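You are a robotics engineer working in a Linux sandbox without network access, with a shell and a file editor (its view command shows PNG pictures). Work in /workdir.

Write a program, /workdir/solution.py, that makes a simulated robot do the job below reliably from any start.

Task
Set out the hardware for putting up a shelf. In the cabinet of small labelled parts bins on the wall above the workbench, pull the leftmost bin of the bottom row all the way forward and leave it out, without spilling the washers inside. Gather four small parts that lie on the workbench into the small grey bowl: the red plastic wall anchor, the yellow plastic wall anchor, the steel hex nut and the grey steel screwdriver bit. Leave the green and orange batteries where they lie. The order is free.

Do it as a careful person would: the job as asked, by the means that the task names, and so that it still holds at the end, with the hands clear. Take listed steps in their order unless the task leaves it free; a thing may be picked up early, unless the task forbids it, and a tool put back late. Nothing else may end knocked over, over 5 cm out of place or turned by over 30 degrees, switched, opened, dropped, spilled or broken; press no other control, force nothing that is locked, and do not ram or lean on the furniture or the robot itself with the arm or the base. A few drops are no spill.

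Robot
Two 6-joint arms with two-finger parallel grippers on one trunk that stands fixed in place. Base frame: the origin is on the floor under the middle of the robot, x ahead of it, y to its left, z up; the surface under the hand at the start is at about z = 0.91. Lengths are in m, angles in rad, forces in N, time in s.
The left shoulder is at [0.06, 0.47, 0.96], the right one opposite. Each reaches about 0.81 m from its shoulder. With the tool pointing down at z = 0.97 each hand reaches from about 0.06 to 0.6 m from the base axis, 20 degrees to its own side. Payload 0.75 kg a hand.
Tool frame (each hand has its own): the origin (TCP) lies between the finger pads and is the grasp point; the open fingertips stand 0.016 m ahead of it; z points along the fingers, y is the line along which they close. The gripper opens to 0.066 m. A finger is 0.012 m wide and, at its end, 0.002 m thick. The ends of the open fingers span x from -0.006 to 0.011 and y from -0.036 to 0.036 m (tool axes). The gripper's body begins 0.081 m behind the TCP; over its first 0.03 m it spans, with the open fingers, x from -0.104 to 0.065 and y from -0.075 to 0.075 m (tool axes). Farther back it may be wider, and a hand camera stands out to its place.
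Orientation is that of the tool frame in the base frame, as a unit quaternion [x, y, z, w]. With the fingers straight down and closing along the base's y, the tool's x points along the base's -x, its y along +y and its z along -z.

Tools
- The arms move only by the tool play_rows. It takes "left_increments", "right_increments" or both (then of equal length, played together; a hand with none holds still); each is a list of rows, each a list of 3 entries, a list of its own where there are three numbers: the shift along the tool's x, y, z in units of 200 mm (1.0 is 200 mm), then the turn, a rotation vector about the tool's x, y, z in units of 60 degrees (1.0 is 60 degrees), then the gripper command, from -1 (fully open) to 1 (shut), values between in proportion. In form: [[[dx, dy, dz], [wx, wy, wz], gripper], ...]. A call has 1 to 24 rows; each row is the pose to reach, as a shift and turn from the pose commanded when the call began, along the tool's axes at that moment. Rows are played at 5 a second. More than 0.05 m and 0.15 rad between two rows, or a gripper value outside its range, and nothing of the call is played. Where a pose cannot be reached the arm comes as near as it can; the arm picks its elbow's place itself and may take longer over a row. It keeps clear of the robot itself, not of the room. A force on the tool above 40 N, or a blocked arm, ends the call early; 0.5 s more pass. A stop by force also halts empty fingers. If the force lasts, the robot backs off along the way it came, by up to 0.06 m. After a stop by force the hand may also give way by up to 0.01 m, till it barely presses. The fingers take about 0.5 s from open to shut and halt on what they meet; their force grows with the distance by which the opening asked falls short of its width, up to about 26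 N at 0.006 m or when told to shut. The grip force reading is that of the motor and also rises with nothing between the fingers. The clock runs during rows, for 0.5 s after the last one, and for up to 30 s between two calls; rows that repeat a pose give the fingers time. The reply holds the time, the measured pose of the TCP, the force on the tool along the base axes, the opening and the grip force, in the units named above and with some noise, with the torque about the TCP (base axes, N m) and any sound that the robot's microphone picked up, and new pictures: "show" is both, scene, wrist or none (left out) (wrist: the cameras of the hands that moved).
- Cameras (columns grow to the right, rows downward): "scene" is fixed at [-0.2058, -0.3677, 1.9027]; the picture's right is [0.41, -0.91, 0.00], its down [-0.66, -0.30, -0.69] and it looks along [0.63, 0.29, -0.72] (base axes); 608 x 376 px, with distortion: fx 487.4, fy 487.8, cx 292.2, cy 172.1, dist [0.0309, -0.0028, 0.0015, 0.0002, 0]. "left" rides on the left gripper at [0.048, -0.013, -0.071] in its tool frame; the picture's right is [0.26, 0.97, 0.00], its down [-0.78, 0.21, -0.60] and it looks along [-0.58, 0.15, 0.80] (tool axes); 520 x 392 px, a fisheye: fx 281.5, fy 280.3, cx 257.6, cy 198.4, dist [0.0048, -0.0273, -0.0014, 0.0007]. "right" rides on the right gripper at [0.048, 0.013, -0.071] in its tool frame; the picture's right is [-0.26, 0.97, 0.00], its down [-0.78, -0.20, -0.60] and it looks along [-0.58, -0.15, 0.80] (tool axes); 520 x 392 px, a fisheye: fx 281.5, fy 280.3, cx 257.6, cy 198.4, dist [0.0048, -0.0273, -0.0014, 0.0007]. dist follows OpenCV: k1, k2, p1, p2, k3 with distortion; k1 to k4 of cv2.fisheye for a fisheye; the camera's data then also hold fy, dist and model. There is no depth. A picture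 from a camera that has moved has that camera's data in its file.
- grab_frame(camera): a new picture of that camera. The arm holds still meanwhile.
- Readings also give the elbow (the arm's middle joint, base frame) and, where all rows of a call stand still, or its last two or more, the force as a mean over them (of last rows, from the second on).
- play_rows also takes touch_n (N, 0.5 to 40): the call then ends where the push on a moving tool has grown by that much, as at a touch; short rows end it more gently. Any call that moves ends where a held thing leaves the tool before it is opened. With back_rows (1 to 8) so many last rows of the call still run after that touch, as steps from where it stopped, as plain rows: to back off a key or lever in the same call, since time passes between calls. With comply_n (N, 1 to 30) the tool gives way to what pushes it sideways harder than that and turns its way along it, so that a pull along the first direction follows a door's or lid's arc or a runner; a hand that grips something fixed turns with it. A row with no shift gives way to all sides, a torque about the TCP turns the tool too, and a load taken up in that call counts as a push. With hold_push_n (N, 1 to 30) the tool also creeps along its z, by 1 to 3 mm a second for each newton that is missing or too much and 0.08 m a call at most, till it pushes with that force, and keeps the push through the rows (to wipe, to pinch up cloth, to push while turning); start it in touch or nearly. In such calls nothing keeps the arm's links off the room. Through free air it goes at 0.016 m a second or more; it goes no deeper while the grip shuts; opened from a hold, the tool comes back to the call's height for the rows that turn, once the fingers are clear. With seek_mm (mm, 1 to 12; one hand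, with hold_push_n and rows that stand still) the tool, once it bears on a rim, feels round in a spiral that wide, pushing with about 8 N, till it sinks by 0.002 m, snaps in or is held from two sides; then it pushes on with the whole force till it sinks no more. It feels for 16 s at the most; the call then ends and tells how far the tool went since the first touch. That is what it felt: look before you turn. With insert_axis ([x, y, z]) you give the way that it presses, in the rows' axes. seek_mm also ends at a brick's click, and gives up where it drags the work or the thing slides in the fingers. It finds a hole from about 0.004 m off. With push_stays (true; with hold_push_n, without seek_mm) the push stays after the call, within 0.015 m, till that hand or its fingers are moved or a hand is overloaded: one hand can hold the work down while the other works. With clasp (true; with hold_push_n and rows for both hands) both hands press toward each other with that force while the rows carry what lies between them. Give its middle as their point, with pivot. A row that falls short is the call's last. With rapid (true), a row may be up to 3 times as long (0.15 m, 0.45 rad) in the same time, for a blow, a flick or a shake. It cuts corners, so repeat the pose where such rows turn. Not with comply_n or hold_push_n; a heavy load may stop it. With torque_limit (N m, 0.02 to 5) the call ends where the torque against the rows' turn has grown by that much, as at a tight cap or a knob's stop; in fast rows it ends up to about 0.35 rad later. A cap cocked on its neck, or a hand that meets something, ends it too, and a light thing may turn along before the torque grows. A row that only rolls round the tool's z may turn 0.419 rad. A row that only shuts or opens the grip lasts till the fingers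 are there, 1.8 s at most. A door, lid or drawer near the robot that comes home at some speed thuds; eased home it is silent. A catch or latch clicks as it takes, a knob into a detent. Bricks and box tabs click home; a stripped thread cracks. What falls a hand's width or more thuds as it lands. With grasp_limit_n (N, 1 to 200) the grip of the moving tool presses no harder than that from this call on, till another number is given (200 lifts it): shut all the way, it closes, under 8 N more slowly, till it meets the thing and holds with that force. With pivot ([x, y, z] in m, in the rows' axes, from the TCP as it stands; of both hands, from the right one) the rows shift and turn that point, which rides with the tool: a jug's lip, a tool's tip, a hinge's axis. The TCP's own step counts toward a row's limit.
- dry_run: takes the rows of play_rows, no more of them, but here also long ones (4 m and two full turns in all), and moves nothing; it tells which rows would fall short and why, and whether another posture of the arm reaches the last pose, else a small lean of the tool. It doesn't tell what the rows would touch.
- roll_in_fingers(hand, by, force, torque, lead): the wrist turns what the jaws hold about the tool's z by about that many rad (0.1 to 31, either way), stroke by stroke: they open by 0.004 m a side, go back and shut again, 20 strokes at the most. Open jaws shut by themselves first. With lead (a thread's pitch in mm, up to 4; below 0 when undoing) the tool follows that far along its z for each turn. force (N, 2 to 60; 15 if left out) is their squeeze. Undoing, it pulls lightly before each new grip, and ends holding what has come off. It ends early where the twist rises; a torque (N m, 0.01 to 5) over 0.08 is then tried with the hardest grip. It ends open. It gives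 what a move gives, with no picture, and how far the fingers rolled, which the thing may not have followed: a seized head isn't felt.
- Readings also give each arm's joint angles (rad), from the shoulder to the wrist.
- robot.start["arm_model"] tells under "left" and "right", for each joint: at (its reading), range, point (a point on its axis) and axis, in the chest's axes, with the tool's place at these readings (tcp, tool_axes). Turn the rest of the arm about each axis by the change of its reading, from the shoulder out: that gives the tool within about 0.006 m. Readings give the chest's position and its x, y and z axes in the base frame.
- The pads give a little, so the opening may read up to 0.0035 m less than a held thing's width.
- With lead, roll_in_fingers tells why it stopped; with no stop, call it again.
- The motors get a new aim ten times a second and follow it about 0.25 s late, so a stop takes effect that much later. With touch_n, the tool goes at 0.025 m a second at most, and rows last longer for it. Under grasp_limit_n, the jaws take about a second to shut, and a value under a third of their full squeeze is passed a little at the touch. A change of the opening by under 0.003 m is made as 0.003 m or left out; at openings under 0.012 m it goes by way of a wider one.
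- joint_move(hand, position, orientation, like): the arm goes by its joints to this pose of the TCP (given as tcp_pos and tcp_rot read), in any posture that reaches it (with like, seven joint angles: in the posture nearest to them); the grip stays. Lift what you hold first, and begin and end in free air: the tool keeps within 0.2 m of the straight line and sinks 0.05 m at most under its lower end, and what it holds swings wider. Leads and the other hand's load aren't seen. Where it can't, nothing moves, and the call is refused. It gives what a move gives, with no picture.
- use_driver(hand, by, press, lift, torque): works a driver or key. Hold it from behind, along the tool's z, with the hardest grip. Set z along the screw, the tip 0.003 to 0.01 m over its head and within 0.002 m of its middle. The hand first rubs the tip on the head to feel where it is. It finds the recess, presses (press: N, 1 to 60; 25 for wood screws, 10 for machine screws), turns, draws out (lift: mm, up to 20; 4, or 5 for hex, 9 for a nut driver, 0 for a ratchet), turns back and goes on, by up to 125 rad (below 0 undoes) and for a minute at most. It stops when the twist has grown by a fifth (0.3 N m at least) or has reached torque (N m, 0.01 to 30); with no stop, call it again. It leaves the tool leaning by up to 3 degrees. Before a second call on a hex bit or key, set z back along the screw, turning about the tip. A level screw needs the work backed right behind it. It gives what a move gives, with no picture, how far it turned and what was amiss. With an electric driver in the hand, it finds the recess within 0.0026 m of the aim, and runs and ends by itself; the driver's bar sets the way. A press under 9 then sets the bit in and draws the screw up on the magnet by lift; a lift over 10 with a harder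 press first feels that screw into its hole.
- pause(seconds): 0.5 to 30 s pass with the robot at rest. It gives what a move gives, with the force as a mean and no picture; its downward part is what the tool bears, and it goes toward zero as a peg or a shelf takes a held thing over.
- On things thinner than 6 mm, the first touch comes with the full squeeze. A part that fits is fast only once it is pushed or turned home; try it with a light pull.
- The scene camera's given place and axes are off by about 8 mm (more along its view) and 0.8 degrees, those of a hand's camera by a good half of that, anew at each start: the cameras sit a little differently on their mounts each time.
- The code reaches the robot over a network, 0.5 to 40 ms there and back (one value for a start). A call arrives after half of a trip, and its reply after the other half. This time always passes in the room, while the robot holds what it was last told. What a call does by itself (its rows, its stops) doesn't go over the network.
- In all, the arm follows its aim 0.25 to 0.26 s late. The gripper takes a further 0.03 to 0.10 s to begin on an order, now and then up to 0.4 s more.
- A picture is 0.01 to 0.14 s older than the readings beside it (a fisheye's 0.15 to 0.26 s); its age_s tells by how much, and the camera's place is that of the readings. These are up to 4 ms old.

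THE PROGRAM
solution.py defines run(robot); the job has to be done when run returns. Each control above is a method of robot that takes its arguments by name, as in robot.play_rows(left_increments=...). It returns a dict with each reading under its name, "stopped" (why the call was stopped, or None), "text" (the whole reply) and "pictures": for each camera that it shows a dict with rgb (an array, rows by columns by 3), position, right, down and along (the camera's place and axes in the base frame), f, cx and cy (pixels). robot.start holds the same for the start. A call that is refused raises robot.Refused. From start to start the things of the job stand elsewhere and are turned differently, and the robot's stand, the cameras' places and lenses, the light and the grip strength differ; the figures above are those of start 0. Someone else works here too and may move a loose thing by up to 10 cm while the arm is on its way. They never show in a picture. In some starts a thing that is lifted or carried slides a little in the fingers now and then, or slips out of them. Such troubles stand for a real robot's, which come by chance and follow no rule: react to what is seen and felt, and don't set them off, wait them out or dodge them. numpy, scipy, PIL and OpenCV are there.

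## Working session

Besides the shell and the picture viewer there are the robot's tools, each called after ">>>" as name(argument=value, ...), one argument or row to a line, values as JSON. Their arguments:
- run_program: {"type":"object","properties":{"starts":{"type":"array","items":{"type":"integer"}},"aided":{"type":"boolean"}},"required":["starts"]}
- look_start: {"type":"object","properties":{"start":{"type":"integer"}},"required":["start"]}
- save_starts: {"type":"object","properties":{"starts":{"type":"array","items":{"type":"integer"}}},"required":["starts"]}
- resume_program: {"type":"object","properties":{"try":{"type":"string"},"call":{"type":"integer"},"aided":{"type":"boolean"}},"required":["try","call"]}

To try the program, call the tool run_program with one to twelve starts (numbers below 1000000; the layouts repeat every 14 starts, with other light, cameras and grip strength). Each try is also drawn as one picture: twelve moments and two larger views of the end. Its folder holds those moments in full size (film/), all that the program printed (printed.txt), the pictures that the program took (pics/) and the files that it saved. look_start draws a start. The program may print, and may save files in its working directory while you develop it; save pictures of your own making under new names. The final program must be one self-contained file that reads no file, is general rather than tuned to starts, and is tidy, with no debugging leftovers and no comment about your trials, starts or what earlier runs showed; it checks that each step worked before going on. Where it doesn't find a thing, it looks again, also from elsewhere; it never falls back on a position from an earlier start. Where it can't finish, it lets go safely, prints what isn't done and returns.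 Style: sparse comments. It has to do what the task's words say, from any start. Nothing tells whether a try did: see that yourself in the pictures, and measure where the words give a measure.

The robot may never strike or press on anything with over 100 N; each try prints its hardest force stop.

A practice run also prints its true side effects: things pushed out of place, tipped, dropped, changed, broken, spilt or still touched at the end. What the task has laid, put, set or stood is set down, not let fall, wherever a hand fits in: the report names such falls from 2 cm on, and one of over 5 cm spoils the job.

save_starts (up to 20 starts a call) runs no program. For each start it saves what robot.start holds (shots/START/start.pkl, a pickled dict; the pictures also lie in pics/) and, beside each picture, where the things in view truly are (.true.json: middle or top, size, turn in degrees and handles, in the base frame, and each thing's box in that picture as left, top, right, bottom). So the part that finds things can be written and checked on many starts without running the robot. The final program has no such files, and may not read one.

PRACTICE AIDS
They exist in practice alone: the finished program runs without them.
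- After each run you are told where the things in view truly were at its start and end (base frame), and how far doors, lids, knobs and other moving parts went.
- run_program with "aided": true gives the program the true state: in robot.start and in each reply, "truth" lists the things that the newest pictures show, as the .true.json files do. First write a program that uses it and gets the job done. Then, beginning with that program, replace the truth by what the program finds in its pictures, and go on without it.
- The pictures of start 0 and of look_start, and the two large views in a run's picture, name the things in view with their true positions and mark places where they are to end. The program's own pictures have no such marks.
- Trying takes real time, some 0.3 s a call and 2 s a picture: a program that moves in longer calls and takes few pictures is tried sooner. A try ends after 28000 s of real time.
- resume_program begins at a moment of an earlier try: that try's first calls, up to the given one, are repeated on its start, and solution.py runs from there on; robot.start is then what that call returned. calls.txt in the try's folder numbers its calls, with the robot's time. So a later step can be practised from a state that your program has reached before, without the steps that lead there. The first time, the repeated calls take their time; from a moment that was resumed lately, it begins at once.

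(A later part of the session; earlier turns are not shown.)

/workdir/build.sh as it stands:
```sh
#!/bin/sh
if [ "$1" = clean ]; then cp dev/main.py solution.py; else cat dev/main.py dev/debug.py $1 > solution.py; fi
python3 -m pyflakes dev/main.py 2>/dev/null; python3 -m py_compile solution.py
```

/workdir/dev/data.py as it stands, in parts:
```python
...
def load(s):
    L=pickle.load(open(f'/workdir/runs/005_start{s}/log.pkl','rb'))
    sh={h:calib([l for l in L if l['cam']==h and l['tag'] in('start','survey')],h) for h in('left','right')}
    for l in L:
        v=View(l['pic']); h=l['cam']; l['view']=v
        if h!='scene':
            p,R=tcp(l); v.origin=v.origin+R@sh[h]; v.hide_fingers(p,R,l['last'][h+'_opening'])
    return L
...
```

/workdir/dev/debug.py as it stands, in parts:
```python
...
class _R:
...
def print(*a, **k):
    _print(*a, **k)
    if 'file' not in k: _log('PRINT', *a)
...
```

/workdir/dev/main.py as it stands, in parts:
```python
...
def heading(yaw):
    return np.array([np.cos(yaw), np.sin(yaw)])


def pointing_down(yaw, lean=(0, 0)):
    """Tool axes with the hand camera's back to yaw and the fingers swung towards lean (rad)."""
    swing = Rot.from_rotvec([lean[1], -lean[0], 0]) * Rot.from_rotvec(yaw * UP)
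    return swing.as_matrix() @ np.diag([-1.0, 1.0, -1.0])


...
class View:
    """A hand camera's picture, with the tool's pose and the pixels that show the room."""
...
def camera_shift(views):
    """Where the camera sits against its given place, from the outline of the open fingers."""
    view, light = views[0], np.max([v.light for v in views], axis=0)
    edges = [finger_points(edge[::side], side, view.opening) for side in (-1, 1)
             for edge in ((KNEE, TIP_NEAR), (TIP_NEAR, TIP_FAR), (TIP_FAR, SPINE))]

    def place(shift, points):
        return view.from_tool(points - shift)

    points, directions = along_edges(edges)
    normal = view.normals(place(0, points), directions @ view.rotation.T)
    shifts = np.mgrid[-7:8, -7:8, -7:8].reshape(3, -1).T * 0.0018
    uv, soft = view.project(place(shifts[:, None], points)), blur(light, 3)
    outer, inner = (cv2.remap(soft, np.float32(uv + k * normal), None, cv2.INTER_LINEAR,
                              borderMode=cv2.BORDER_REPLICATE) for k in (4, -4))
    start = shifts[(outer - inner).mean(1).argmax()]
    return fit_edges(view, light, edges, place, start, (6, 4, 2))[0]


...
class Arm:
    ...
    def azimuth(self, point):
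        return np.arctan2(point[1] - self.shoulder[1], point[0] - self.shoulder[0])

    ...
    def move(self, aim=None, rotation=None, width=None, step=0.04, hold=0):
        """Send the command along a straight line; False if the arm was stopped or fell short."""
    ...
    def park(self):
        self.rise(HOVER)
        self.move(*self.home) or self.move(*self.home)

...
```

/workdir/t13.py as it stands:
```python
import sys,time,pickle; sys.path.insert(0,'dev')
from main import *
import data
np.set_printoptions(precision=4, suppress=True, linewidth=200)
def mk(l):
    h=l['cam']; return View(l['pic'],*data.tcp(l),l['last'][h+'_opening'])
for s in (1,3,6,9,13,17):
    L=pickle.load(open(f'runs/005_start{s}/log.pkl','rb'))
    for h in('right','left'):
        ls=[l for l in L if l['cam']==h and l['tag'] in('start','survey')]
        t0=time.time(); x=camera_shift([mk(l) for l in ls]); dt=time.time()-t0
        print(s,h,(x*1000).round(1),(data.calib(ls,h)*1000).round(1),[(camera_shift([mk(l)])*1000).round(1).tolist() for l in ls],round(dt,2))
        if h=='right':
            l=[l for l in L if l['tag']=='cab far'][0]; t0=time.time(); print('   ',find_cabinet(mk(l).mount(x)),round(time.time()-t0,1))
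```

```bash
cd /workdir && sed -i 's/edge\[::side\]/edge[::-side]/' dev/main.py && python3 t13.py && python3 - <<'E'
import sys,pickle; sys.path.insert(0,'dev')
from main import *
X=[]
for s in range(20):
    st=pickle.load(open(f'shots/{s}/start.pkl','rb'))
    for h in('left','right'):
        X.append(camera_shift([View(st['pictures'][h],np.array(st[h+'_tcp_pos']),Rot.from_quat(st[h+'_tcp_rot']).as_matrix(),0.066)])*1000)
print(np.mean(X,0).round(1),np.std(X,0).round(1),np.abs(X).max(0).round(1))
E
```

```text
1 right [-6.4  2.8 -1.1] [-6.4  2.9 -1.1] [[-6.4, 2.7, -1.2], [-6.7, 2.7, -1.1], [-6.3, 2.8, -0.9]] 0.16
    [ 0.7797 -0.4425  1.1323  0.0436  0.      0.    ] 1.0
1 left [-3.2 -1.   5.9] [-3.1 -1.   5.8] [[-3.1, -0.9, 5.9], [-3.0, -1.2, 5.9], [-3.3, -1.5, 6.1]] 0.13
3 right [5.8 1.3 2.9] [5.8 1.4 2.8] [[5.8, 1.3, 2.9], [5.8, 1.0, 2.4], [6.4, 1.2, 2.3]] 0.13
    [ 0.7627 -0.3875  1.1394 -0.0436  0.      0.    ] 0.9
3 left [-1.5  4.1  1.8] [-1.4  4.1  1.6] [[-1.4, 4.1, 1.8], [-1.8, 4.0, 1.9], [-2.0, 3.9, 1.4]] 0.11
6 right [ 4.   1.2 -0.3] [ 4.   1.2 -0.4] [[4.1, 1.1, -0.4], [4.0, 1.6, -0.0], [4.2, 1.6, -0.0]] 0.1
    [ 0.7813 -0.5399  1.1254  0.0436  0.      0.    ] 0.9
6 left [-4.7 -0.1  5.4] [-4.7 -0.1  5.4] [[-4.7, -0.1, 5.4], [-4.7, -0.3, 5.6], [-4.9, -0.8, 5.6]] 0.11
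9 right [ 1.2  6.4 -6.3] [ 1.3  6.6 -6.5] [[1.2, 6.4, -6.2], [1.6, 6.2, -6.2], [1.2, 6.3, -6.5]] 0.11
    [ 0.7802 -0.4353  1.1304  0.      0.      0.    ] 1.0
9 left [-2.1  3.5  2.3] [-2.1  3.3  2.4] [[-2.1, 3.6, 2.2], [-2.3, 3.8, 2.7], [-1.6, 3.6, 2.8]] 0.14
13 right [ 2.6  1.2 -4.2] [ 2.5  1.2 -4.7] [[2.4, 1.2, -4.7], [2.5, 1.4, -3.9], [2.4, 1.2, -4.5]] 0.12
    [ 0.7602 -0.5386  1.1207  0.0436  0.      0.    ] 0.9
13 left [-1.8  2.   5.8] [-1.8  1.9  6. ] [[-1.8, 2.0, 5.8], [-1.9, 2.0, 5.6], [-2.1, 2.0, 5.5]] 0.1
17 right [-4.8  1.1  0.8] [-4.9  1.2  1.1] [[-4.7, 1.0, 0.6], [-4.7, 1.4, 1.1], [-5.2, 1.1, 0.6]] 0.11
    [ 0.7775 -0.379   1.1428 -0.0436  0.      0.    ] 1.0
17 left [0.6 4.  0.7] [0.6 4.  0.7] [[0.6, 4.1, 0.7], [0.8, 4.5, 1.0], [0.9, 4.5, 0.6]] 0.12
[-0.1  1.3 -0.3] [3.4 2.7 4.4] [ 6.3  9.3 12. ]
```

```bash
cd /workdir && sed -i 's/np.mgrid\[-7:8, -7:8, -7:8\]/np.mgrid[-9:10, -9:10, -9:10]/' dev/main.py && ./build.sh
```

```text
(no output)
```

>>> run_program(
  starts=[3,13],
)

```text
start 3: the program ran to its end; ended at 305 s after 312 calls; force stops 3, the hardest at 40 N; side effects: none; picture: runs/006_start3/film.png
truly, at the start (base frame, m): grommets drawer middle [0.826, -0.424, 1.146], slid to 0.0 (shut 0.0, open 0.09); wall anchor middle [0.465, 0.106, 0.914], turned 135.0 degrees; small bowl middle [0.396, -0.022, 0.937], turned -1.0 degrees; wall anchor middle [0.445, 0.338, 0.914], turned 23.0 degrees; hex nut middle [0.379, -0.237, 0.914], turned 32.0 degrees; driver bit middle [0.274, -0.028, 0.914], turned 159.0 degrees; dehydrator dial middle [0.528, 0.63, 1.12], turned to 0.0 degrees (shut 0.0, open 120.0); middle bracket screw head middle [0.38, -0.66, 0.97], turned to 0.0 degrees (shut 0.0, open 360.0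); empty can middle [0.635, -0.46, 0.975], turned 30.0 degrees; empty can middle [0.635, -0.37, 0.975], turned -110.0 degrees; spare drill battery middle [0.495, 0.18, 0.934], turned -85.0 degrees; AA battery middle [0.508, -0.181, 0.917], turned -16.0 degrees; recycling crate middle [0.68, -0.46, 0.97], turned -90.0 degrees; top drying tray middle [0.642, 0.73, 1.029], slid to 0.0 (shut 0.0, open 0.2)
truly, at the end (base frame, m): grommets drawer middle [0.736, -0.424, 1.146], slid to 0.09 (shut 0.0, open 0.09); wall anchor middle [0.388, -0.027, 0.924], turned 30.0 degrees; small bowl middle [0.396, -0.022, 0.937], turned -1.0 degrees; wall anchor middle [0.389, -0.012, 0.927], turned 19.0 degrees; hex nut middle [0.406, -0.024, 0.921], turned 16.0 degrees; driver bit middle [0.384, -0.011, 0.92], turned 143.0 degrees; left bracket screw head middle [0.38, -0.6, 0.97], turned to 0.0 degrees (shut 0.0, open 360.0); dehydrator dial middle [0.528, 0.63, 1.12], turned to 0.0 degrees (shut 0.0, open 120.0); middle bracket screw head middle [0.38, -0.66, 0.97], turned to 0.0 degrees (shut 0.0, open 360.0); empty can middle [0.635, -0.46, 0.975], turned 30.0 degrees; empty can middle [0.635, -0.37, 0.975], turned -110.0 degrees; spare drill battery middle [0.496, 0.184, 0.934], turned -88.0 degrees; AA battery middle [0.508, -0.181, 0.917], turned -16.0 degrees; recycling crate middle [0.68, -0.46, 0.97], turned -90.0 degrees; top drying tray middle [0.642, 0.73, 1.029], slid to 0.0 (shut 0.0, open 0.2); flat washer middle [0.739, -0.424, 1.134], turned -180.0 degrees
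truly, parts that move: grommets drawer slides from 0 (shut) to 90 (open) mm: 0 at the start, 0 to 90 on the way, 90 at the end; dehydrator dial turns from 0 (shut) to 120 (open) degrees: 0 at the start, 0 to 0 on the way, 0 at the end; middle bracket screw head turns from 0 (shut) to 360 (open) degrees: 0 at the start, 0 to 0 on the way, 0 at the end; top drying tray slides from 0 (shut) to 200 (open) mm: 0 at the start, 0 to 0 on the way, 0 at the end; paint cupboard drawer slides from 0 (shut) to 420 (open) mm: 0 at the start, 0 to 0 on the way, 0 at the end; right bracket screw head turns from 0 (shut) to 360 (open) degrees: 0 at the start, 0 to 0 on the way, 0 at the end; test key slides from 0 (shut) to 2 (open) mm: -0 at the start, -0 to -0 on the way, -0 at the end; left bracket screw head turns from 0 (shut) to 360 (open) degrees: 0 at the start, 0 to 0 on the way, 0 at the end
bin: the arm was stopped on its way
bin: the arm was stopped on its way
Done: the four parts are in the bowl and the bin is out.

start 13: the program ran to its end; ended at 395 s after 405 calls; force stops 2, the hardest at 40 N; side effects: none; picture: runs/006_start13/film.png
truly, at the start (base frame, m): grommets drawer middle [0.826, -0.574, 1.146], slid to 0.0 (shut 0.0, open 0.09); wall anchor middle [0.372, -0.007, 0.914], turned -94.0 degrees; small bowl middle [0.376, -0.16, 0.937], turned 167.0 degrees; wall anchor middle [0.353, 0.219, 0.914], turned -55.0 degrees; hex nut middle [0.357, -0.287, 0.914], turned 117.0 degrees; driver bit middle [0.411, -0.269, 0.914], turned 138.0 degrees; dehydrator dial middle [0.528, 0.48, 1.12], turned to 0.0 degrees (shut 0.0, open 120.0); left bracket screw head middle [0.38, -0.75, 0.97], turned to 0.0 degrees (shut 0.0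, open 360.0); AA battery middle [0.471, -0.28, 0.917], turned -66.0 degrees; top drying tray middle [0.642, 0.58, 1.029], slid to 0.0 (shut 0.0, open 0.2); empty can middle [0.635, -0.52, 0.975], turned -110.0 degrees; AA battery middle [0.519, -0.241, 0.917], turned 147.0 degrees; middle drying tray middle [0.642, 0.58, 0.967], slid to 0.0 (shut 0.0, open 0.2); empty can middle [0.635, -0.61, 0.975], turned 30.0 degrees; food dehydrator middle [0.685, 0.58, 1.01], turned -90.0 degrees; bottom drying tray middle [0.642, 0.58, 0.905], slid to 0.0 (shut 0.0, open 0.2)
truly, at the end (base frame, m): grommets drawer middle [0.826, -0.574, 1.146], slid to -0.0 (shut 0.0, open 0.09); wall anchor middle [0.377, -0.164, 0.929], turned -42.0 degrees; small bowl middle [0.376, -0.16, 0.937], turned 167.0 degrees; wall anchor middle [0.375, -0.154, 0.921], turned 127.0 degrees; hex nut middle [0.385, -0.165, 0.921], turned 137.0 degrees; driver bit middle [0.365, -0.149, 0.92], turned -82.0 degrees; dehydrator dial middle [0.528, 0.48, 1.12], turned to 0.0 degrees (shut 0.0, open 120.0); AA battery middle [0.471, -0.28, 0.917], turned -66.0 degrees; top drying tray middle [0.642, 0.58, 1.029], slid to 0.0 (shut 0.0, open 0.2); empty can middle [0.635, -0.52, 0.975], turned -110.0 degrees; AA battery middle [0.519, -0.241, 0.917], turned 147.0 degrees; middle drying tray middle [0.642, 0.58, 0.967], slid to 0.0 (shut 0.0, open 0.2); empty can middle [0.635, -0.61, 0.975], turned 30.0 degrees; food dehydrator middle [0.685, 0.58, 1.01], turned -90.0 degrees; bottom drying tray middle [0.642, 0.58, 0.905], slid to 0.0 (shut 0.0, open 0.2); AA battery middle [0.543, -0.192, 0.917], turned 43.0 degrees
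truly, parts that move: grommets drawer slides from 0 (shut) to 90 (open) mm: 0 at the start, 0 to 0 on the way, -0 at the end; dehydrator dial turns from 0 (shut) to 120 (open) degrees: 0 at the start, 0 to 0 on the way, 0 at the end; left bracket screw head turns from 0 (shut) to 360 (open) degrees: 0 at the start, 0 to 0 on the way, 0 at the end; top drying tray slides from 0 (shut) to 200 (open) mm: 0 at the start, 0 to 0 on the way, 0 at the end; middle drying tray slides from 0 (shut) to 200 (open) mm: 0 at the start, 0 to 0 on the way, 0 at the end; bottom drying tray slides from 0 (shut) to 200 (open) mm: 0 at the start, 0 to 0 on the way, 0 at the end; middle bracket screw head turns from 0 (shut) to 360 (open) degrees: 0 at the start, 0 to 0 on the way, 0 at the end; test key slides from 0 (shut) to 2 (open) mm: -0 at the start, -0 to -0 on the way, -0 at the end
bin: the arm was stopped on its way
bin: the arm was stopped on its way
Not done: the bin is not pulled all the way out.
```

```bash
cd /workdir; grep -n -E "STOP|PRINT" runs/006_start3/log.txt | cut -c1-330; echo; grep -n -E "STOP|PRINT" runs/006_start13/log.txt | cut -c1-330; sed -n '/hover<fetch/,$p' runs/006_start3/log.txt | head -48 | cut -c1-150
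```

```text
75:56 r put_in_bowl<fetch t56 [ 402.2  -19.1 1022.3] e [0. 0. 0.] F [-4 -7  0] op 0.0324 STOP None['right hand out of reach, approached as far as the arm can: row 4 (row 4: the arm is stretched; short by 0.005 m and 0.0 rad)']
124:99 r put_in_bowl<fetch t92 [ 382.    -9.2 1030.6] e [0. 0. 0.] F [ -9 -13  -4] op 0.0175 STOP None['right hand out of reach, approached as far as the arm can: row 4 (row 4: the arm is stretched; short by 0.007 m and 0.0 rad)']
182:150 l put_in_bowl<fetch t141 [ 376.6   -8.4 1031.7] e [0. 0. 0.] F [-5  7 -2] op 0.0183 STOP None['left hand out of reach, approached as far as the arm can: row 7 (row 7: the arm is stretched; short by 0.015 m and 0.0 rad)']
229:191 l put_in_bowl<fetch t180 [ 383.8    3.  1051.1] e [0. 0. 0.] F [-4  6  0] op 0.0191 STOP None['left hand out of reach, approached as far as the arm can: row 7 (row 7: the arm is stretched; short by 0.016 m and 0.0 rad)']
270:226 r steer<pull t222 [ 750.5 -420.7 1156.6] e [0. 0. 0.] F [19  2 13] op 0.0495 STOP stopped in row 1 (right hand): the force on the tool passed its limit at 40 N (the readings are from after the stop); the commanded pose is now the me[]
271:PRINT bin: the arm was stopped on its way
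299:250 r steer<pull t246 [ 750.2 -420.  1156.6] e [0. 0. 0.] F [14  1 12] op 0.0495 STOP stopped in row 1 (right hand): the force on the tool passed its limit at 40 N (the readings are from after the stop); the commanded pose is now the me[]
300:PRINT bin: the arm was stopped on its way
358:304 r draw<pull t296 [ 657.1 -420.2 1156.8] e [0. 0. 0.] F [-4 -1 -7] op 0.0273 STOP stopped in row 1 (right hand): the force on the tool passed its limit at 40 N (the readings are from after the stop); the commanded pose is now the me[]
367:PRINT Done: the four parts are in the bowl and the bin is out.

430:365 r steer<pull t348 [ 753.9 -576.6 1151.4] e [0. 0. 0.] F [16 -4 11] op 0.0496 STOP stopped in row 1 (right hand): the force on the tool passed its limit at 40 N (the readings are from after the stop); the commanded pose is now the me[]
431:PRINT bin: the arm was stopped on its way
458:388 r steer<pull t368 [ 754.2 -578.  1150.1] e [0. 0. 0.] F [12 -4 11] op 0.0496 STOP stopped in row 1 (right hand): the force on the tool passed its limit at 40 N (the readings are from after the stop); the commanded pose is now the me[]
459:PRINT bin: the arm was stopped on its way
483:PRINT Not done: the bin is not pulled all the way out.
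15 r hover<fetch t22 [ 388.2 -225.3 1062. ] e [-2.4 -0.2  2. ] F [-12 -11  -8] op 0.0659 
16 PIC 6 hover<fetch
    find_parts hex nut 1.00 [ 387.6 -230.9] 5
17 r pick<fetch t25 [ 388.8 -226.4 1009.7] e [-0.5  0.9 -1.3] F [6 5 5] op 0.0359 
18 r pick<fetch t26 [ 388.4 -228.2  978.1] e [-0.9 -0.9  2.1] F [1 3 8] op 0.0359 
19 PIC 7 sight<pick
    find_parts hex nut 1.00 [ 383.  -232.5] 5
20 r steer<pick t27 [ 388.3 -228.5  972.4] e [-0.  -1.   3.9] F [2 2 7] op 0.0359 
21 r steer<pick t28 [ 387.5 -229.   962.4] e [ 0.9 -1.5  3.3] F [2 1 7] op 0.0359 
22 r steer<pick t28 [ 386.9 -228.   956. ] e [ 2.2 -0.8  3.7] F [2 1 7] op 0.0359 
23 r steer<pick t29 [ 385.  -228.9  948.7] e [ 2.5 -0.9  4.4] F [3 1 6] op 0.0359 
24 PIC 8 sight<pick
    find_parts hex nut 0.98 [ 381.7 -232.4] 6
25 r steer<pick t30 [ 383.9 -229.6  942. ] e [ 2.  -1.6  2.6] F [2 0 7] op 0.0359 
26 r steer<pick t31 [ 383.8 -228.9  938. ] e [ 1.8 -1.7  1.7] F [2 0 7] op 0.0359 
27 r steer<pick t31 [ 383.3 -228.9  935.5] e [ 1.7 -1.9  3.2] F [3 2 7] op 0.0359 
28 r steer<pick t32 [ 382.9 -228.4  934.5] e [ 1.2 -1.5  3.7] F [2 0 6] op 0.0359 
29 r lower<pick t33 [ 383.3 -228.3  933. ] e [ 1.4 -1.2  3.7] F [3 1 7] op 0.0359 
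30 r lower<pick t34 [ 382.3 -228.8  930.8] e [ 0.3 -1.5  3. ] F [3 1 6] op 0.0359 
31 r lower<pick t34 [ 383.  -228.5  930.1] e [ 0.5 -1.2  3.8] F [2 1 5] op 0.0359 
32 r lower<pick t35 [ 382.9 -228.2  928.9] e [ 0.2 -0.8  4.1] F [0 0 6] op 0.0359 
33 r lower<pick t36 [ 383.4 -228.2  927. ] e [ 0.4 -0.5  3.7] F [2 3 8] op 0.0359 
34 r lower<pick t36 [ 383.4 -228.2  925.7] e [ 0.4 -0.3  3.9] F [1 2 6] op 0.0359 
35 r lower<pick t37 [ 383.7 -228.3  925.5] e [ 0.7 -0.1  5.2] F [ 5  5 15] op 0.0359 
36 r lower<pick t38 [ 383.8 -228.3  925.4] e [1.  0.1 6.6] F [ 4  4 16] op 0.0355 
37 PIC 9 sight<pick
    find_parts hex nut 0.75 [ 381.6 -231.5] -3
38 r grip<pick t39 [ 385.9 -229.7  925.5] e [ 3.1 -1.3  6.7] F [ 4  1 11] op 0.0207 
39 r rise<pick t42 [ 382.5 -230.1 1008.5] e [ -0.3  -1.7 -16.5] F [-1  0 -9] op 0.0207 
40 r put_in_bowl<fetch t44 [ 401.2  -19.2 1022.5] e [ 1.8  1.1 -2.5] F [-7 -9 -2] op 0.0207 
41 PIC 10 put_in_bowl<fetch
    find_bowl 0.89 [399.9 -13.2]
42 r steer<put_in_bowl t45 [402.9 -17.3 990.8] e [  2.4   3.4 -23.1] F [19 25  6] op 0.0207 
43 r steer<put_in_bowl t46 [ 400.3  -20.2 1002.9] e [ -0.8   3.1 -20.6] F [-6 -8 -8] op 0.0207 
44 r steer<put_in_bowl t46 [405.7 -19.4 984.1] e [  0.3   4.  -25.9] F [21 30  7] op 0.0207 
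45 r steer<put_in_bowl t47 [404.6 -21.1 985. ] e [  0.3   3.3 -30.2] F [ 0  1 -8] op 0.0207 
46 r steer<put_in_bowl t48 [ 404.2  -21.7 1005. ] e [ -0.1   1.9 -14.5] F [-11 -13  -9] op 0.0207 
47 r steer<put_in_bowl t49 [405.5 -20.3 977.2] e [  0.8   1.9 -26.7] F [21 29  6] op 0.0207 
48 PIC 11 put_in_bowl<fetch
49 r steer<put_in_bowl t50 [406.1 -19.6 971.8] e [  1.    1.7 -25.4] F [22 30  6] op 0.0207 
50 r steer<put_in_bowl t50 [405.7 -20.1 963.5] e [  0.5   0.1 -25.9] F [22 30  6] op 0.0207 
51 r steer<put_in_bowl t51 [406.9 -18.8 963.2] e [  0.8  -1.1 -20. ] F [15 19  5] op 0.0207 
52 r steer<put_in_bowl t52 [407.2 -17.9 957.2] e [  1.4  -1.4 -20.1] F [20 24  6] op 0.0207 
53 r lower<put_in_bowl t53 [407.  -17.9 957. ] e [  0.9  -2.4 -18.3] F [ 0 -1 -3] op 0.0207 
54 r lower<put_in_bowl t53 [406.5 -16.2 957.2] e [  0.   -1.6 -16.1] F [16 20  6] op 0.0207 
55 r grip<put_in_bowl t55 [406.1 -16.1 957.4] e [ -0.4  -1.5 -15.9] F [-3 -4 -4] op 0.0324 
56 r put_in_bowl<fetch t56 [ 402.2  -19.1 1022.3] e [0. 0. 0.] F [-4 -7  0] op 0.0324 STOP None['right hand out of reach, approached as far as the arm
57 r hover<fetch t58 [ 254.3  -24.4 1042.5] e [  2.5   3.9 -17.5] F [11 26  6] op 0.0655 
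```

```bash
cd /workdir && sed -n '248,272p;322,366p' runs/006_start3/log.txt | cut -c1-130
```

```text
    find_cabinet [ 0.7761 -0.3849  1.1391 -0.0436  0.      0.    ]
208 r look_for_cabinet<run t208 [ 496.5 -404.  1187.8] e [-3.5 -4.1 -2.2] F [-9 -4 -7] op 0.0659 
209 PIC 37 look_for_cabinet<run
    find_cabinet [ 0.7765 -0.3789  1.1447 -0.0436  0.      0.    ]
210 r pull<run t210 [ 648.6 -404.1 1164.4] e [-4.6 -2.7 -3.6] F [-16  -2  -6] op 0.0659 
211 PIC 38 pull<run
    fit_edges [ 0.7683 -0.3818  1.1372 -0.0515 -0.0345  0.0316] hit 19.1 of 19.1
212 r steer<pull t211 [ 659.7 -405.2 1163.1] e [-3.7 -2.1 -3.6] F [-18  -2  -8] op 0.0659 
213 r steer<pull t212 [ 668.9 -407.8 1160.8] e [-3.9 -2.4 -4.7] F [-18  -2  -8] op 0.0659 
214 r steer<pull t213 [ 679.8 -409.3 1161.4] e [-3.4 -2.5 -3.9] F [-19  -2  -8] op 0.0659 
215 r steer<pull t214 [ 690.1 -411.5 1159.9] e [-2.8 -3.2 -3.3] F [-20  -2  -8] op 0.0659 
216 r steer<pull t214 [ 699.8 -412.2 1156. ] e [-2.7 -2.9 -5.4] F [-21  -1 -10] op 0.0659 
217 r steer<pull t215 [ 709.4 -414.5 1156.1] e [-3.3 -3.1 -6.1] F [-22  -2  -8] op 0.0659 
218 PIC 39 pull<run
    fit_edges [ 0.7716 -0.3851  1.1343 -0.0508 -0.0369  0.0265] hit 17.4 of 17.6
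219 r pull<run t216 [ 710.3 -414.6 1156.9] e [-2.4 -3.2 -5.3] F [-9 -1 -2] op 0.0499 
220 r steer<pull t217 [ 716.5 -414.8 1155.9] e [-2.6 -2.4 -6.2] F [-23  -3  -9] op 0.0499 
221 r steer<pull t218 [ 723.2 -416.6 1155.2] e [-2.3 -2.4 -7.7] F [-24  -2  -8] op 0.0499 
222 r steer<pull t218 [ 729.5 -417.8 1156. ] e [-2.1 -2.6 -8.4] F [-25  -2 -10] op 0.0499 
223 r steer<pull t219 [ 735.8 -418.9 1157.1] e [-1.8 -2.8 -7.8] F [-25  -3 -10] op 0.0499 
224 r steer<pull t220 [ 741.5 -419.8 1157.1] e [-2.2 -3.  -7.1] F [-28  -3 -10] op 0.0499 
225 r steer<pull t221 [ 748.7 -421.  1156.5] e [-1.7 -3.3 -7. ] F [-27  -2 -13] op 0.0499 
226 r steer<pull t222 [ 750.5 -420.7 1156.6] e [0. 0. 0.] F [19  2 13] op 0.0495 STOP stopped in row 1 (right hand): the force on 
PRINT bin: the arm was stopped on its way
227 r grip<let_go t223 [ 750.3 -420.8 1156.6] e [-0.2 -0.1  0. ] F [8 1 6] op 0.0495 
269 r steer<pull t265 [ 711.9 -413.8 1154.2] e [-0.2 -1.5  1.1] F [ 3 -1  0] op 0.0659 
270 PIC 47 pull<run
    fit_edges [ 0.7638 -0.3842  1.1335 -0.0543 -0.0182  0.0358] hit 16.8 of 16.9
271 r pull<run t266 [ 711.7 -414.  1153.6] e [-0.4 -1.7  0.5] F [6 0 2] op 0.0499 
272 r steer<pull t267 [ 712.5 -413.7 1160. ] e [-5.5 -0.3  6.4] F [-23  -3  -9] op 0.0499 
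273 r steer<pull t268 [ 723.7 -415.6 1154.8] e [-5.4  0.5  6.6] F [-23  -2  -9] op 0.0499 
274 r steer<pull t269 [ 729.1 -416.4 1154.9] e [-5.8  1.6  6.4] F [-24  -3  -9] op 0.0499 
275 r steer<pull t269 [ 736.2 -419.3 1155.8] e [-5.1  1.   6.7] F [-24  -1 -10] op 0.0499 
276 r steer<pull t270 [ 741.1 -419.5 1156.3] e [-5.4  1.4  6.9] F [-26  -2 -11] op 0.0499 
277 r steer<pull t271 [ 747.8 -420.6 1156.6] e [-5.   1.9  7. ] F [-26  -2  -9] op 0.0499 
278 r grip<pull t272 [ 748.3 -421.  1156.6] e [-4.5  1.5  7. ] F [0 0 4] op 0.0273 
279 r draw<pull t274 [ 747.8 -421.  1156.9] e [  1.    1.9 -13.5] F [-5  1 -6] op 0.0269 
280 r draw<pull t274 [ 748.1 -421.  1156.9] e [  3.3   1.9 -13.3] F [20  3  6] op 0.0269 
281 r draw<pull t275 [ 747.8 -421.  1156.8] e [  5.    1.9 -13.3] F [31  3 10] op 0.0269 
282 r draw<pull t276 [ 745.4 -421.1 1156.9] e [  4.6   1.8 -13.1] F [30  4 10] op 0.0269 
283 r draw<pull t276 [ 743.6 -421.1 1156.7] e [  4.8   1.7 -13.1] F [30  3  9] op 0.0269 
284 r draw<pull t277 [ 741.5 -421.2 1156.8] e [  4.7   1.6 -13. ] F [31  4 10] op 0.0269 
285 r draw<pull t278 [ 739.9 -421.1 1156.7] e [  5.1   1.6 -13. ] F [28  1  9] op 0.0269 
286 r draw<pull t279 [ 737.2 -421.  1156.8] e [  4.4   1.6 -12.8] F [29  3  9] op 0.0269 
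287 r draw<pull t280 [ 729.2 -420.9 1156.8] e [  4.4   1.7 -12.7] F [28  3  8] op 0.0269 
288 r draw<pull t281 [ 722.1 -420.7 1156.8] e [  5.3   2.  -12.6] F [27  3  7] op 0.0269 
289 r draw<pull t282 [ 713.4 -420.7 1156.8] e [  4.6   2.1 -12.5] F [26  2  8] op 0.0269 
290 r draw<pull t283 [ 704.9 -420.5 1156.8] e [  4.1   2.5 -12.4] F [26  2  8] op 0.0269 
291 r draw<pull t284 [ 697.  -420.6 1156.7] e [  4.2   2.6 -12.4] F [24  3  7] op 0.0269 
292 r draw<pull t286 [ 689.3 -420.2 1156.8] e [  4.5   3.2 -12.3] F [24  4  6] op 0.0269 
293 r draw<pull t287 [ 680.7 -420.6 1156.7] e [  3.9   3.2 -12.3] F [23  5  6] op 0.0269 
294 r draw<pull t288 [ 673.2 -420.4 1156.7] e [  4.4   3.6 -12.2] F [23  2  6] op 0.0269 
295 r draw<pull t289 [ 670.1 -420.3 1156.6] e [  3.3   4.  -12.3] F [23  3  6] op 0.0269 
296 r draw<pull t289 [ 667.7 -420.3 1156.8] e [  2.9   4.4 -12.1] F [23  4  6] op 0.0269 
297 r draw<pull t290 [ 666.1 -420.3 1156.7] e [  3.3   4.7 -12.1] F [22  6  5] op 0.0269 
298 r draw<pull t291 [ 663.8 -420.5 1156.5] e [  3.    4.9 -12.2] F [22  5  6] op 0.0269 
299 r draw<pull t292 [ 661.7 -420.4 1156.7] e [  2.9   5.2 -12.1] F [22  5  7] op 0.0269 
300 r draw<pull t292 [ 660.5 -420.3 1156.5] e [  3.7   5.6 -12.2] F [22  5  6] op 0.0269 
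301 r draw<pull t293 [ 657.8 -420.3 1156.7] e [  3.    6.  -12.1] F [25  6  6] op 0.0269 
302 r draw<pull t294 [ 657.7 -420.3 1156.7] e [  4.9   6.3 -12. ] F [26  8  5] op 0.0269 
303 r draw<pull t295 [ 657.2 -420.4 1156.9] e [  6.4   6.6 -11.8] F [36  8  7] op 0.0273 
304 r draw<pull t296 [ 657.1 -420.2 1156.8] e [0. 0. 0.] F [-4 -1 -7] op 0.0273 STOP stopped in row 1 (right hand): the force on t
305 r draw<pull t296 [ 657.2 -420.3 1156.7] e [2.1 0.3 0. ] F [17  0  4] op 0.0273 
306 r draw<pull t297 [ 657.4 -420.3 1156.5] e [ 4.3  0.6 -0.1] F [26  3 10] op 0.0273 
307 r draw<pull t298 [ 657.4 -420.3 1156.5] e [ 2.3  0.6 -0.1] F [15  2  3] op 0.0273 
308 r grip<let_go t299 [ 657.  -419.9 1155.3] e [ 1.9  1.  -1.3] F [7 1 1] op 0.0503 
309 r let_go<pull t300 [ 628.9 -423.9 1149.7] e [ 3.8 -3.  -9.9] F [19  2  4] op 0.0503 
310 r let_go<pull t302 [ 503.  -420.5 1185.9] e [ 3.   0.4 -4.1] F [13  0  4] op 0.0659 
311 PIC 48 pull<run
312 r park<run t305 [ 301.6 -470.  1158.3] e [ 1.1 -0.2  0.3] F [-1  2 -5] op 0.0659 
```

```bash
cd /workdir && cat > dev/x1.py <<'E'

def _ik(arm, p, R):
    w = p - 0.2 * R[:, 2] - arm.shoulder
    d = np.linalg.norm(w); L1, L2 = 0.306, 0.3
    return np.array([np.arctan2(w[1], w[0]), np.arcsin(w[2] / d) + np.arccos((L1**2 + d*d - L2**2) / (2*L1*d)), np.arccos((L1**2 + L2**2 - d*d) / (2*L1*L2)), np.arcsin(-R[2, 2]) if R[2,2] > -0.7 else np.arccos(R[:2, 2] @ w[:2] / np.linalg.norm(w[:2]))])
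def _fk(arm, q):
    L1, L2 = 0.306, 0.3
    f = q[1] + q[2] - np.pi
    r, z = L1*np.cos(q[1]) + L2*np.cos(f), L1*np.sin(q[1]) + L2*np.sin(f)
    R = pointing_down(q[0], (np.pi/2 - q[3]) * heading(q[0]))
    return arm.shoulder + np.r_[r * heading(q[0]), z] + 0.2 * R[:, 2], R
def run(robot):
    r = _R(robot); out = []
    for side, pts in (('right', [((0.36, -0.3, 1.0), 0), ((0.38, -0.03, 1.0), 5), ((0.7, -0.47, 1.16), 68)]), ('left', [((0.36, 0.3, 1.0), 0), ((0.38, 0.0, 1.0), 20)])):
        arm = Arm(r, side)
        for p, t in pts:
            az = arm.azimuth(p)
            arm.move(p, pointing_down(az, np.radians(t) * heading(az)))
            q = _ik(arm, arm.aim, arm.aim_rotation)
            for j, v in enumerate(([1, 0, 0, 0], [0, 1, 0, -1], [0, 0, 1, -1], [0, 0, 0, 1])):
                for k in [1] * 3 + [-1] * 4 + [1]:
                    q = q + np.array(v) * k * 0.018
                    arm.move(*_fk(arm, q))
                    out.append((side, p, j, k, q, _ik(arm, arm.position, arm.rotation), r.last[side + '_joint angles']))
        arm.park()
    _pk.dump(out, open('j.pkl', 'wb'))
E
./build.sh dev/x1.py
```

```text
(no output)
```

>>> run_program(
  starts=[3,13],
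  aided=true,
)

```text
start 3: the program ran to its end; ended at 140 s after 168 calls; force stops 0; side effects: none; picture: runs/007_start3/film.png
truly, at the start (base frame, m): grommets drawer middle [0.826, -0.424, 1.146], slid to 0.0 (shut 0.0, open 0.09); wall anchor middle [0.465, 0.106, 0.914], turned 135.0 degrees; small bowl middle [0.396, -0.022, 0.937], turned -1.0 degrees; wall anchor middle [0.445, 0.338, 0.914], turned 23.0 degrees; hex nut middle [0.379, -0.237, 0.914], turned 32.0 degrees; driver bit middle [0.274, -0.028, 0.914], turned 159.0 degrees; dehydrator dial middle [0.528, 0.63, 1.12], turned to 0.0 degrees (shut 0.0, open 120.0); middle bracket screw head middle [0.38, -0.66, 0.97], turned to 0.0 degrees (shut 0.0, open 360.0); empty can middle [0.635, -0.46, 0.975], turned 30.0 degrees; empty can middle [0.635, -0.37, 0.975], turned -110.0 degrees; spare drill battery middle [0.495, 0.18, 0.934], turned -85.0 degrees; AA battery middle [0.508, -0.181, 0.917], turned -16.0 degrees; recycling crate middle [0.68, -0.46, 0.97], turned -90.0 degrees; top drying tray middle [0.642, 0.73, 1.029], slid to 0.0 (shut 0.0, open 0.2)
truly, at the end (base frame, m): grommets drawer middle [0.826, -0.424, 1.146], slid to 0.0 (shut 0.0, open 0.09); wall anchor middle [0.465, 0.106, 0.914], turned 135.0 degrees; small bowl middle [0.396, -0.022, 0.937], turned -1.0 degrees; wall anchor middle [0.445, 0.338, 0.914], turned 23.0 degrees; hex nut middle [0.379, -0.237, 0.914], turned 32.0 degrees; driver bit middle [0.274, -0.028, 0.914], turned 159.0 degrees; dehydrator dial middle [0.528, 0.63, 1.12], turned to 0.0 degrees (shut 0.0, open 120.0); empty can middle [0.635, -0.46, 0.975], turned 30.0 degrees; empty can middle [0.635, -0.37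, 0.975], turned -110.0 degrees; spare drill battery middle [0.495, 0.18, 0.934], turned -85.0 degrees; AA battery middle [0.508, -0.181, 0.917], turned -16.0 degrees; recycling crate middle [0.68, -0.46, 0.97], turned -90.0 degrees; top drying tray middle [0.642, 0.73, 1.029], slid to 0.0 (shut 0.0, open 0.2); AA battery middle [0.471, -0.13, 0.917], turned -66.0 degrees
truly, parts that move: grommets drawer slides from 0 (shut) to 90 (open) mm: 0 at the start, 0 to 0 on the way, 0 at the end; dehydrator dial turns from 0 (shut) to 120 (open) degrees: 0 at the start, 0 to 0 on the way, 0 at the end; middle bracket screw head turns from 0 (shut) to 360 (open) degrees: 0 at the start, 0 to 0 on the way, 0 at the end; top drying tray slides from 0 (shut) to 200 (open) mm: 0 at the start, 0 to 0 on the way, 0 at the end; test key slides from 0 (shut) to 2 (open) mm: -0 at the start, -0 to -0 on the way, -0 at the end; workbench top drawer slides from 0 (shut) to 420 (open) mm: 0 at the start, 0 to 0 on the way, 0 at the end; spacers drawer slides from 0 (shut) to 90 (open) mm: 0 at the start, 0 to 0 on the way, 0 at the end; caps drawer slides from 0 (shut) to 90 (open) mm: 0 at the start, 0 to 0 on the way, 0 at the end

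start 13: the program ran to its end; ended at 134 s after 168 calls; force stops 0; side effects: none; picture: runs/007_start13/film.png
truly, at the start (base frame, m): grommets drawer middle [0.826, -0.574, 1.146], slid to 0.0 (shut 0.0, open 0.09); wall anchor middle [0.372, -0.007, 0.914], turned -94.0 degrees; small bowl middle [0.376, -0.16, 0.937], turned 167.0 degrees; wall anchor middle [0.353, 0.219, 0.914], turned -55.0 degrees; hex nut middle [0.357, -0.287, 0.914], turned 117.0 degrees; driver bit middle [0.411, -0.269, 0.914], turned 138.0 degrees; dehydrator dial middle [0.528, 0.48, 1.12], turned to 0.0 degrees (shut 0.0, open 120.0); left bracket screw head middle [0.38, -0.75, 0.97], turned to 0.0 degrees (shut 0.0, open 360.0); AA battery middle [0.471, -0.28, 0.917], turned -66.0 degrees; top drying tray middle [0.642, 0.58, 1.029], slid to 0.0 (shut 0.0, open 0.2); empty can middle [0.635, -0.52, 0.975], turned -110.0 degrees; AA battery middle [0.519, -0.241, 0.917], turned 147.0 degrees; middle drying tray middle [0.642, 0.58, 0.967], slid to 0.0 (shut 0.0, open 0.2); empty can middle [0.635, -0.61, 0.975], turned 30.0 degrees; food dehydrator middle [0.685, 0.58, 1.01], turned -90.0 degrees; bottom drying tray middle [0.642, 0.58, 0.905], slid to 0.0 (shut 0.0, open 0.2)
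truly, at the end (base frame, m): grommets drawer middle [0.826, -0.574, 1.146], slid to 0.0 (shut 0.0, open 0.09); wall anchor middle [0.372, -0.007, 0.914], turned -94.0 degrees; small bowl middle [0.376, -0.16, 0.937], turned 167.0 degrees; wall anchor middle [0.353, 0.219, 0.914], turned -55.0 degrees; hex nut middle [0.357, -0.287, 0.914], turned 117.0 degrees; driver bit middle [0.411, -0.269, 0.914], turned 138.0 degrees; dehydrator dial middle [0.528, 0.48, 1.12], turned to 0.0 degrees (shut 0.0, open 120.0); AA battery middle [0.471, -0.28, 0.917], turned -66.0 degrees; top drying tray middle [0.642, 0.58, 1.029], slid to 0.0 (shut 0.0, open 0.2); empty can middle [0.635, -0.52, 0.975], turned -110.0 degrees; AA battery middle [0.519, -0.241, 0.917], turned 147.0 degrees; middle drying tray middle [0.642, 0.58, 0.967], slid to 0.0 (shut 0.0, open 0.2); empty can middle [0.635, -0.61, 0.975], turned 30.0 degrees; food dehydrator middle [0.685, 0.58, 1.01], turned -90.0 degrees; bottom drying tray middle [0.642, 0.58, 0.905], slid to 0.0 (shut 0.0, open 0.2); AA battery middle [0.543, -0.192, 0.917], turned 43.0 degrees
truly, parts that move: grommets drawer slides from 0 (shut) to 90 (open) mm: 0 at the start, 0 to 0 on the way, 0 at the end; dehydrator dial turns from 0 (shut) to 120 (open) degrees: 0 at the start, 0 to 0 on the way, 0 at the end; left bracket screw head turns from 0 (shut) to 360 (open) degrees: 0 at the start, 0 to 0 on the way, 0 at the end; top drying tray slides from 0 (shut) to 200 (open) mm: 0 at the start, 0 to 0 on the way, 0 at the end; middle drying tray slides from 0 (shut) to 200 (open) mm: 0 at the start, 0 to 0 on the way, 0 at the end; bottom drying tray slides from 0 (shut) to 200 (open) mm: 0 at the start, 0 to 0 on the way,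 0 at the end; test key slides from 0 (shut) to 2 (open) mm: -0 at the start, -0 to -0 on the way, -0 at the end; workbench top drawer slides from 0 (shut) to 420 (open) mm: 0 at the start, 0 to 0 on the way, 0 at the end
```

```bash
cd /workdir; python3 - <<'E'
import pickle,numpy as np
np.set_printoptions(precision=2,suppress=True,linewidth=220)
for s in (3,13):
    o=pickle.load(open(f'runs/007_start{s}/j.pkl','rb'))
    for i in range(0,len(o),32):
        print(s,o[i][0],o[i][1])
        for j in range(4):
            b=o[i+8*j:i+8*j+8]
            e=np.degrees([x[5]-x[4] for x in b]); e[:,3]+=e[:,1]+e[:,2]
            print('   ',j,e[:,j],' wrist',e[:,3].round(1) if j<3 else '')
E
```

```text
3 right (0.36, -0.3, 1.0)
    0 [-0.02 -0.18 -0.19  0.25  0.11  0.22  0.36 -0.11]  wrist [0.9 0.7 0.5 0.3 0.3 0.2 0.4 0.3]
    1 [-0.79 -1.23 -1.29 -0.14  0.6   0.38  0.41 -0.7 ]  wrist [0.1 0.1 0.1 0.2 0.1 0.2 0.1 0.1]
    2 [-0.57 -0.64 -0.66  0.03  0.11  0.3   0.5  -0.34]  wrist [0.1 0.1 0.3 0.2 0.3 0.3 0.2 0.4]
    3 [-0.29  0.11 -0.24  0.36  0.2   0.17  0.54 -0.19]  wrist 
3 right (0.38, -0.03, 1.0)
    0 [-0.07 -0.1  -0.09  0.34  0.44  0.4   0.45  0.11]  wrist [0.6 0.7 0.8 0.6 0.5 0.5 0.4 0.4]
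    1 [-1.67 -2.51 -2.63 -1.3  -0.44  0.25  0.42 -0.6 ]  wrist [ 0.2  0.   0.1 -0.6  0.4 -0.  -0.1 -0.1]
    2 [-1.01 -1.04 -1.23 -0.2   0.46  0.23 -0.19 -0.45]  wrist [ 0.1  0.  -0.   0.4  0.3  0.  -0.   0.3]
    3 [-0.48 -0.32 -0.16  0.46  0.43  0.15  0.22  0.32]  wrist 
3 right (0.7, -0.47, 1.16)
    0 [-0.34 -0.25 -0.49 -0.09 -0.12 -0.17 -0.08 -0.3 ]  wrist [0.7 0.6 0.4 0.6 0.6 0.2 0.4 0.5]
    1 [-1.21 -2.18 -2.13 -1.1  -0.02  0.33 -0.01 -1.14]  wrist [0.7 0.7 0.3 0.5 0.4 0.1 0.4 0.6]
    2 [-0.44 -0.35 -0.77  0.47  0.76  0.66  0.77 -0.16]  wrist [0.5 0.5 0.3 0.6 0.5 0.4 0.5 0.5]
    3 [ 0.31 -0.09  0.06  0.82  1.07  0.94  1.21  0.21]  wrist 
3 left (0.36, 0.3, 1.0)
    0 [-0.5  -0.29 -0.77 -0.04  0.13 -0.07  0.19 -0.49]  wrist [0.4 0.1 0.2 0.2 0.1 0.2 0.1 0.2]
    1 [-1.1  -1.53 -1.36 -0.39  0.36  0.37  0.3  -0.72]  wrist [0.  0.2 0.2 0.3 0.2 0.2 0.2 0.2]
    2 [-0.7  -0.58 -0.52  0.31  0.24  0.71  0.34 -0.8 ]  wrist [ 0.2  0.1  0.1  0.1 -0.   0.1  0.1  0. ]
    3 [-0.22 -0.01 -0.46  0.5   0.54  0.5   0.11 -0.17]  wrist 
3 left (0.38, 0.0, 1.0)
    0 [-0.38 -0.29 -0.25  0.14 -0.04  0.01  0.13 -0.16]  wrist [-0.3  0.   0.1  0.1  0.3  0.2  0.4  0.3]
    1 [-1.5  -2.49 -2.22 -0.99  0.05  0.28  0.05 -1.06]  wrist [ 0.3  0.3  0.3  0.2 -0.2 -0.2  0.1 -0. ]
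    2 [-0.96 -0.65 -0.44  0.48  0.43 -0.38  0.58 -0.42]  wrist [ 0.   0.1  0.3  0.1  0.3 -0.2  0.4  0.5]
    3 [-0.12  0.02  0.02  0.57  0.96  1.06  0.48  0.27]  wrist 
13 right (0.36, -0.3, 1.0)
    0 [-0.1  -0.07  0.02  0.35  0.26  0.3   0.3  -0.18]  wrist [ 0.1  0.  -0.  -0.   0.1  0.   0.   0. ]
    1 [-1.03 -1.84 -1.53 -0.43  0.37  0.64  0.43 -0.58]  wrist [ 0.   0.1  0.2 -0.1 -0.1 -0.3 -0.1 -0.2]
    2 [-0.55 -0.63 -0.54  0.14  0.03  0.27  0.17 -0.72]  wrist [-0.2 -0.  -0.  -0.  -0.1  0.  -0.  -0.1]
    3 [-0.27 -0.1  -0.19  0.29  0.43  0.66  0.47 -0.08]  wrist 
13 right (0.38, -0.03, 1.0)
    0 [ 0.11 -0.06 -0.09  0.11  0.14  0.11  0.26  0.02]  wrist [0.6 0.6 0.4 0.1 0.1 0.1 0.4 0.3]
    1 [-1.64 -2.76 -2.82 -1.82 -0.76  0.11  0.26 -0.87]  wrist [ 0.8  0.6  0.4 -0.1  0.3  0.1 -0.1  0.1]
    2 [-0.59 -0.5  -0.13  0.4  -0.24 -0.13 -1.15 -0.55]  wrist [-0.  -0.1  0.2  0.1 -0.  -0.2 -0.5  0.2]
    3 [-0.21 -0.38  0.1   0.77  0.28  0.79  0.47 -0.19]  wrist 
13 right (0.7, -0.47, 1.16)
    0 [-0.21 -0.28 -0.3   0.09  0.07 -0.03  0.13 -0.06]  wrist [-0.5 -0.5 -0.5 -0.4 -0.4 -0.2 -0.2  0.2]
    1 [-1.13 -2.18 -2.52 -1.42 -0.44  0.02  0.33 -0.75]  wrist [0.4 0.8 0.5 0.  0.2 0.5 0.1 0.2]
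    2 [-1.05 -0.92 -0.6  -0.23  0.18  0.3   0.66  0.18]  wrist [ 0.1 -0.1  0.1 -0.2 -0.  -0.1  0.3  0.9]
    3 [-0.1  -0.38 -0.36  0.71  1.03  1.02  0.81 -0.3 ]  wrist 
13 left (0.36, 0.3, 1.0)
    0 [-0.6  -0.44 -0.57 -0.07  0.04 -0.16  0.06 -0.57]  wrist [0.1 0.2 0.  0.2 0.1 0.  0.1 0.1]
    1 [-1.16 -1.42 -1.34 -0.31  0.6   0.68  0.77 -0.34]  wrist [0.1 0.2 0.1 0.1 0.1 0.  0.1 0.2]
    2 [-0.64 -0.53 -0.4   0.62  0.52  0.28  0.54 -0.52]  wrist [0.2 0.2 0.2 0.1 0.  0.  0.  0. ]
    3 [-0.28 -0.28 -0.3   0.19  0.36  0.33  0.43 -0.44]  wrist 
13 left (0.38, 0.0, 1.0)
    0 [-0.27 -0.24 -0.22  0.11  0.06 -0.07 -0.12 -0.44]  wrist [ 0.   0.5 -0.1 -0.1 -0.1  0.  -0.   0.1]
    1 [-1.72 -2.19 -2.11 -1.03  0.02  0.31  0.21 -0.8 ]  wrist [ 0.1  0.   0.2  0.1 -0.2 -0.1  0.1  0.4]
    2 [-0.79 -0.78 -0.65  0.34  0.38  0.61  0.3  -0.47]  wrist [0.2 0.1 0.3 0.3 0.1 0.3 0.2 0.3]
    3 [ 0.02  0.02 -0.34  0.32  0.67  0.72  0.55  0.22]  wrist 
```

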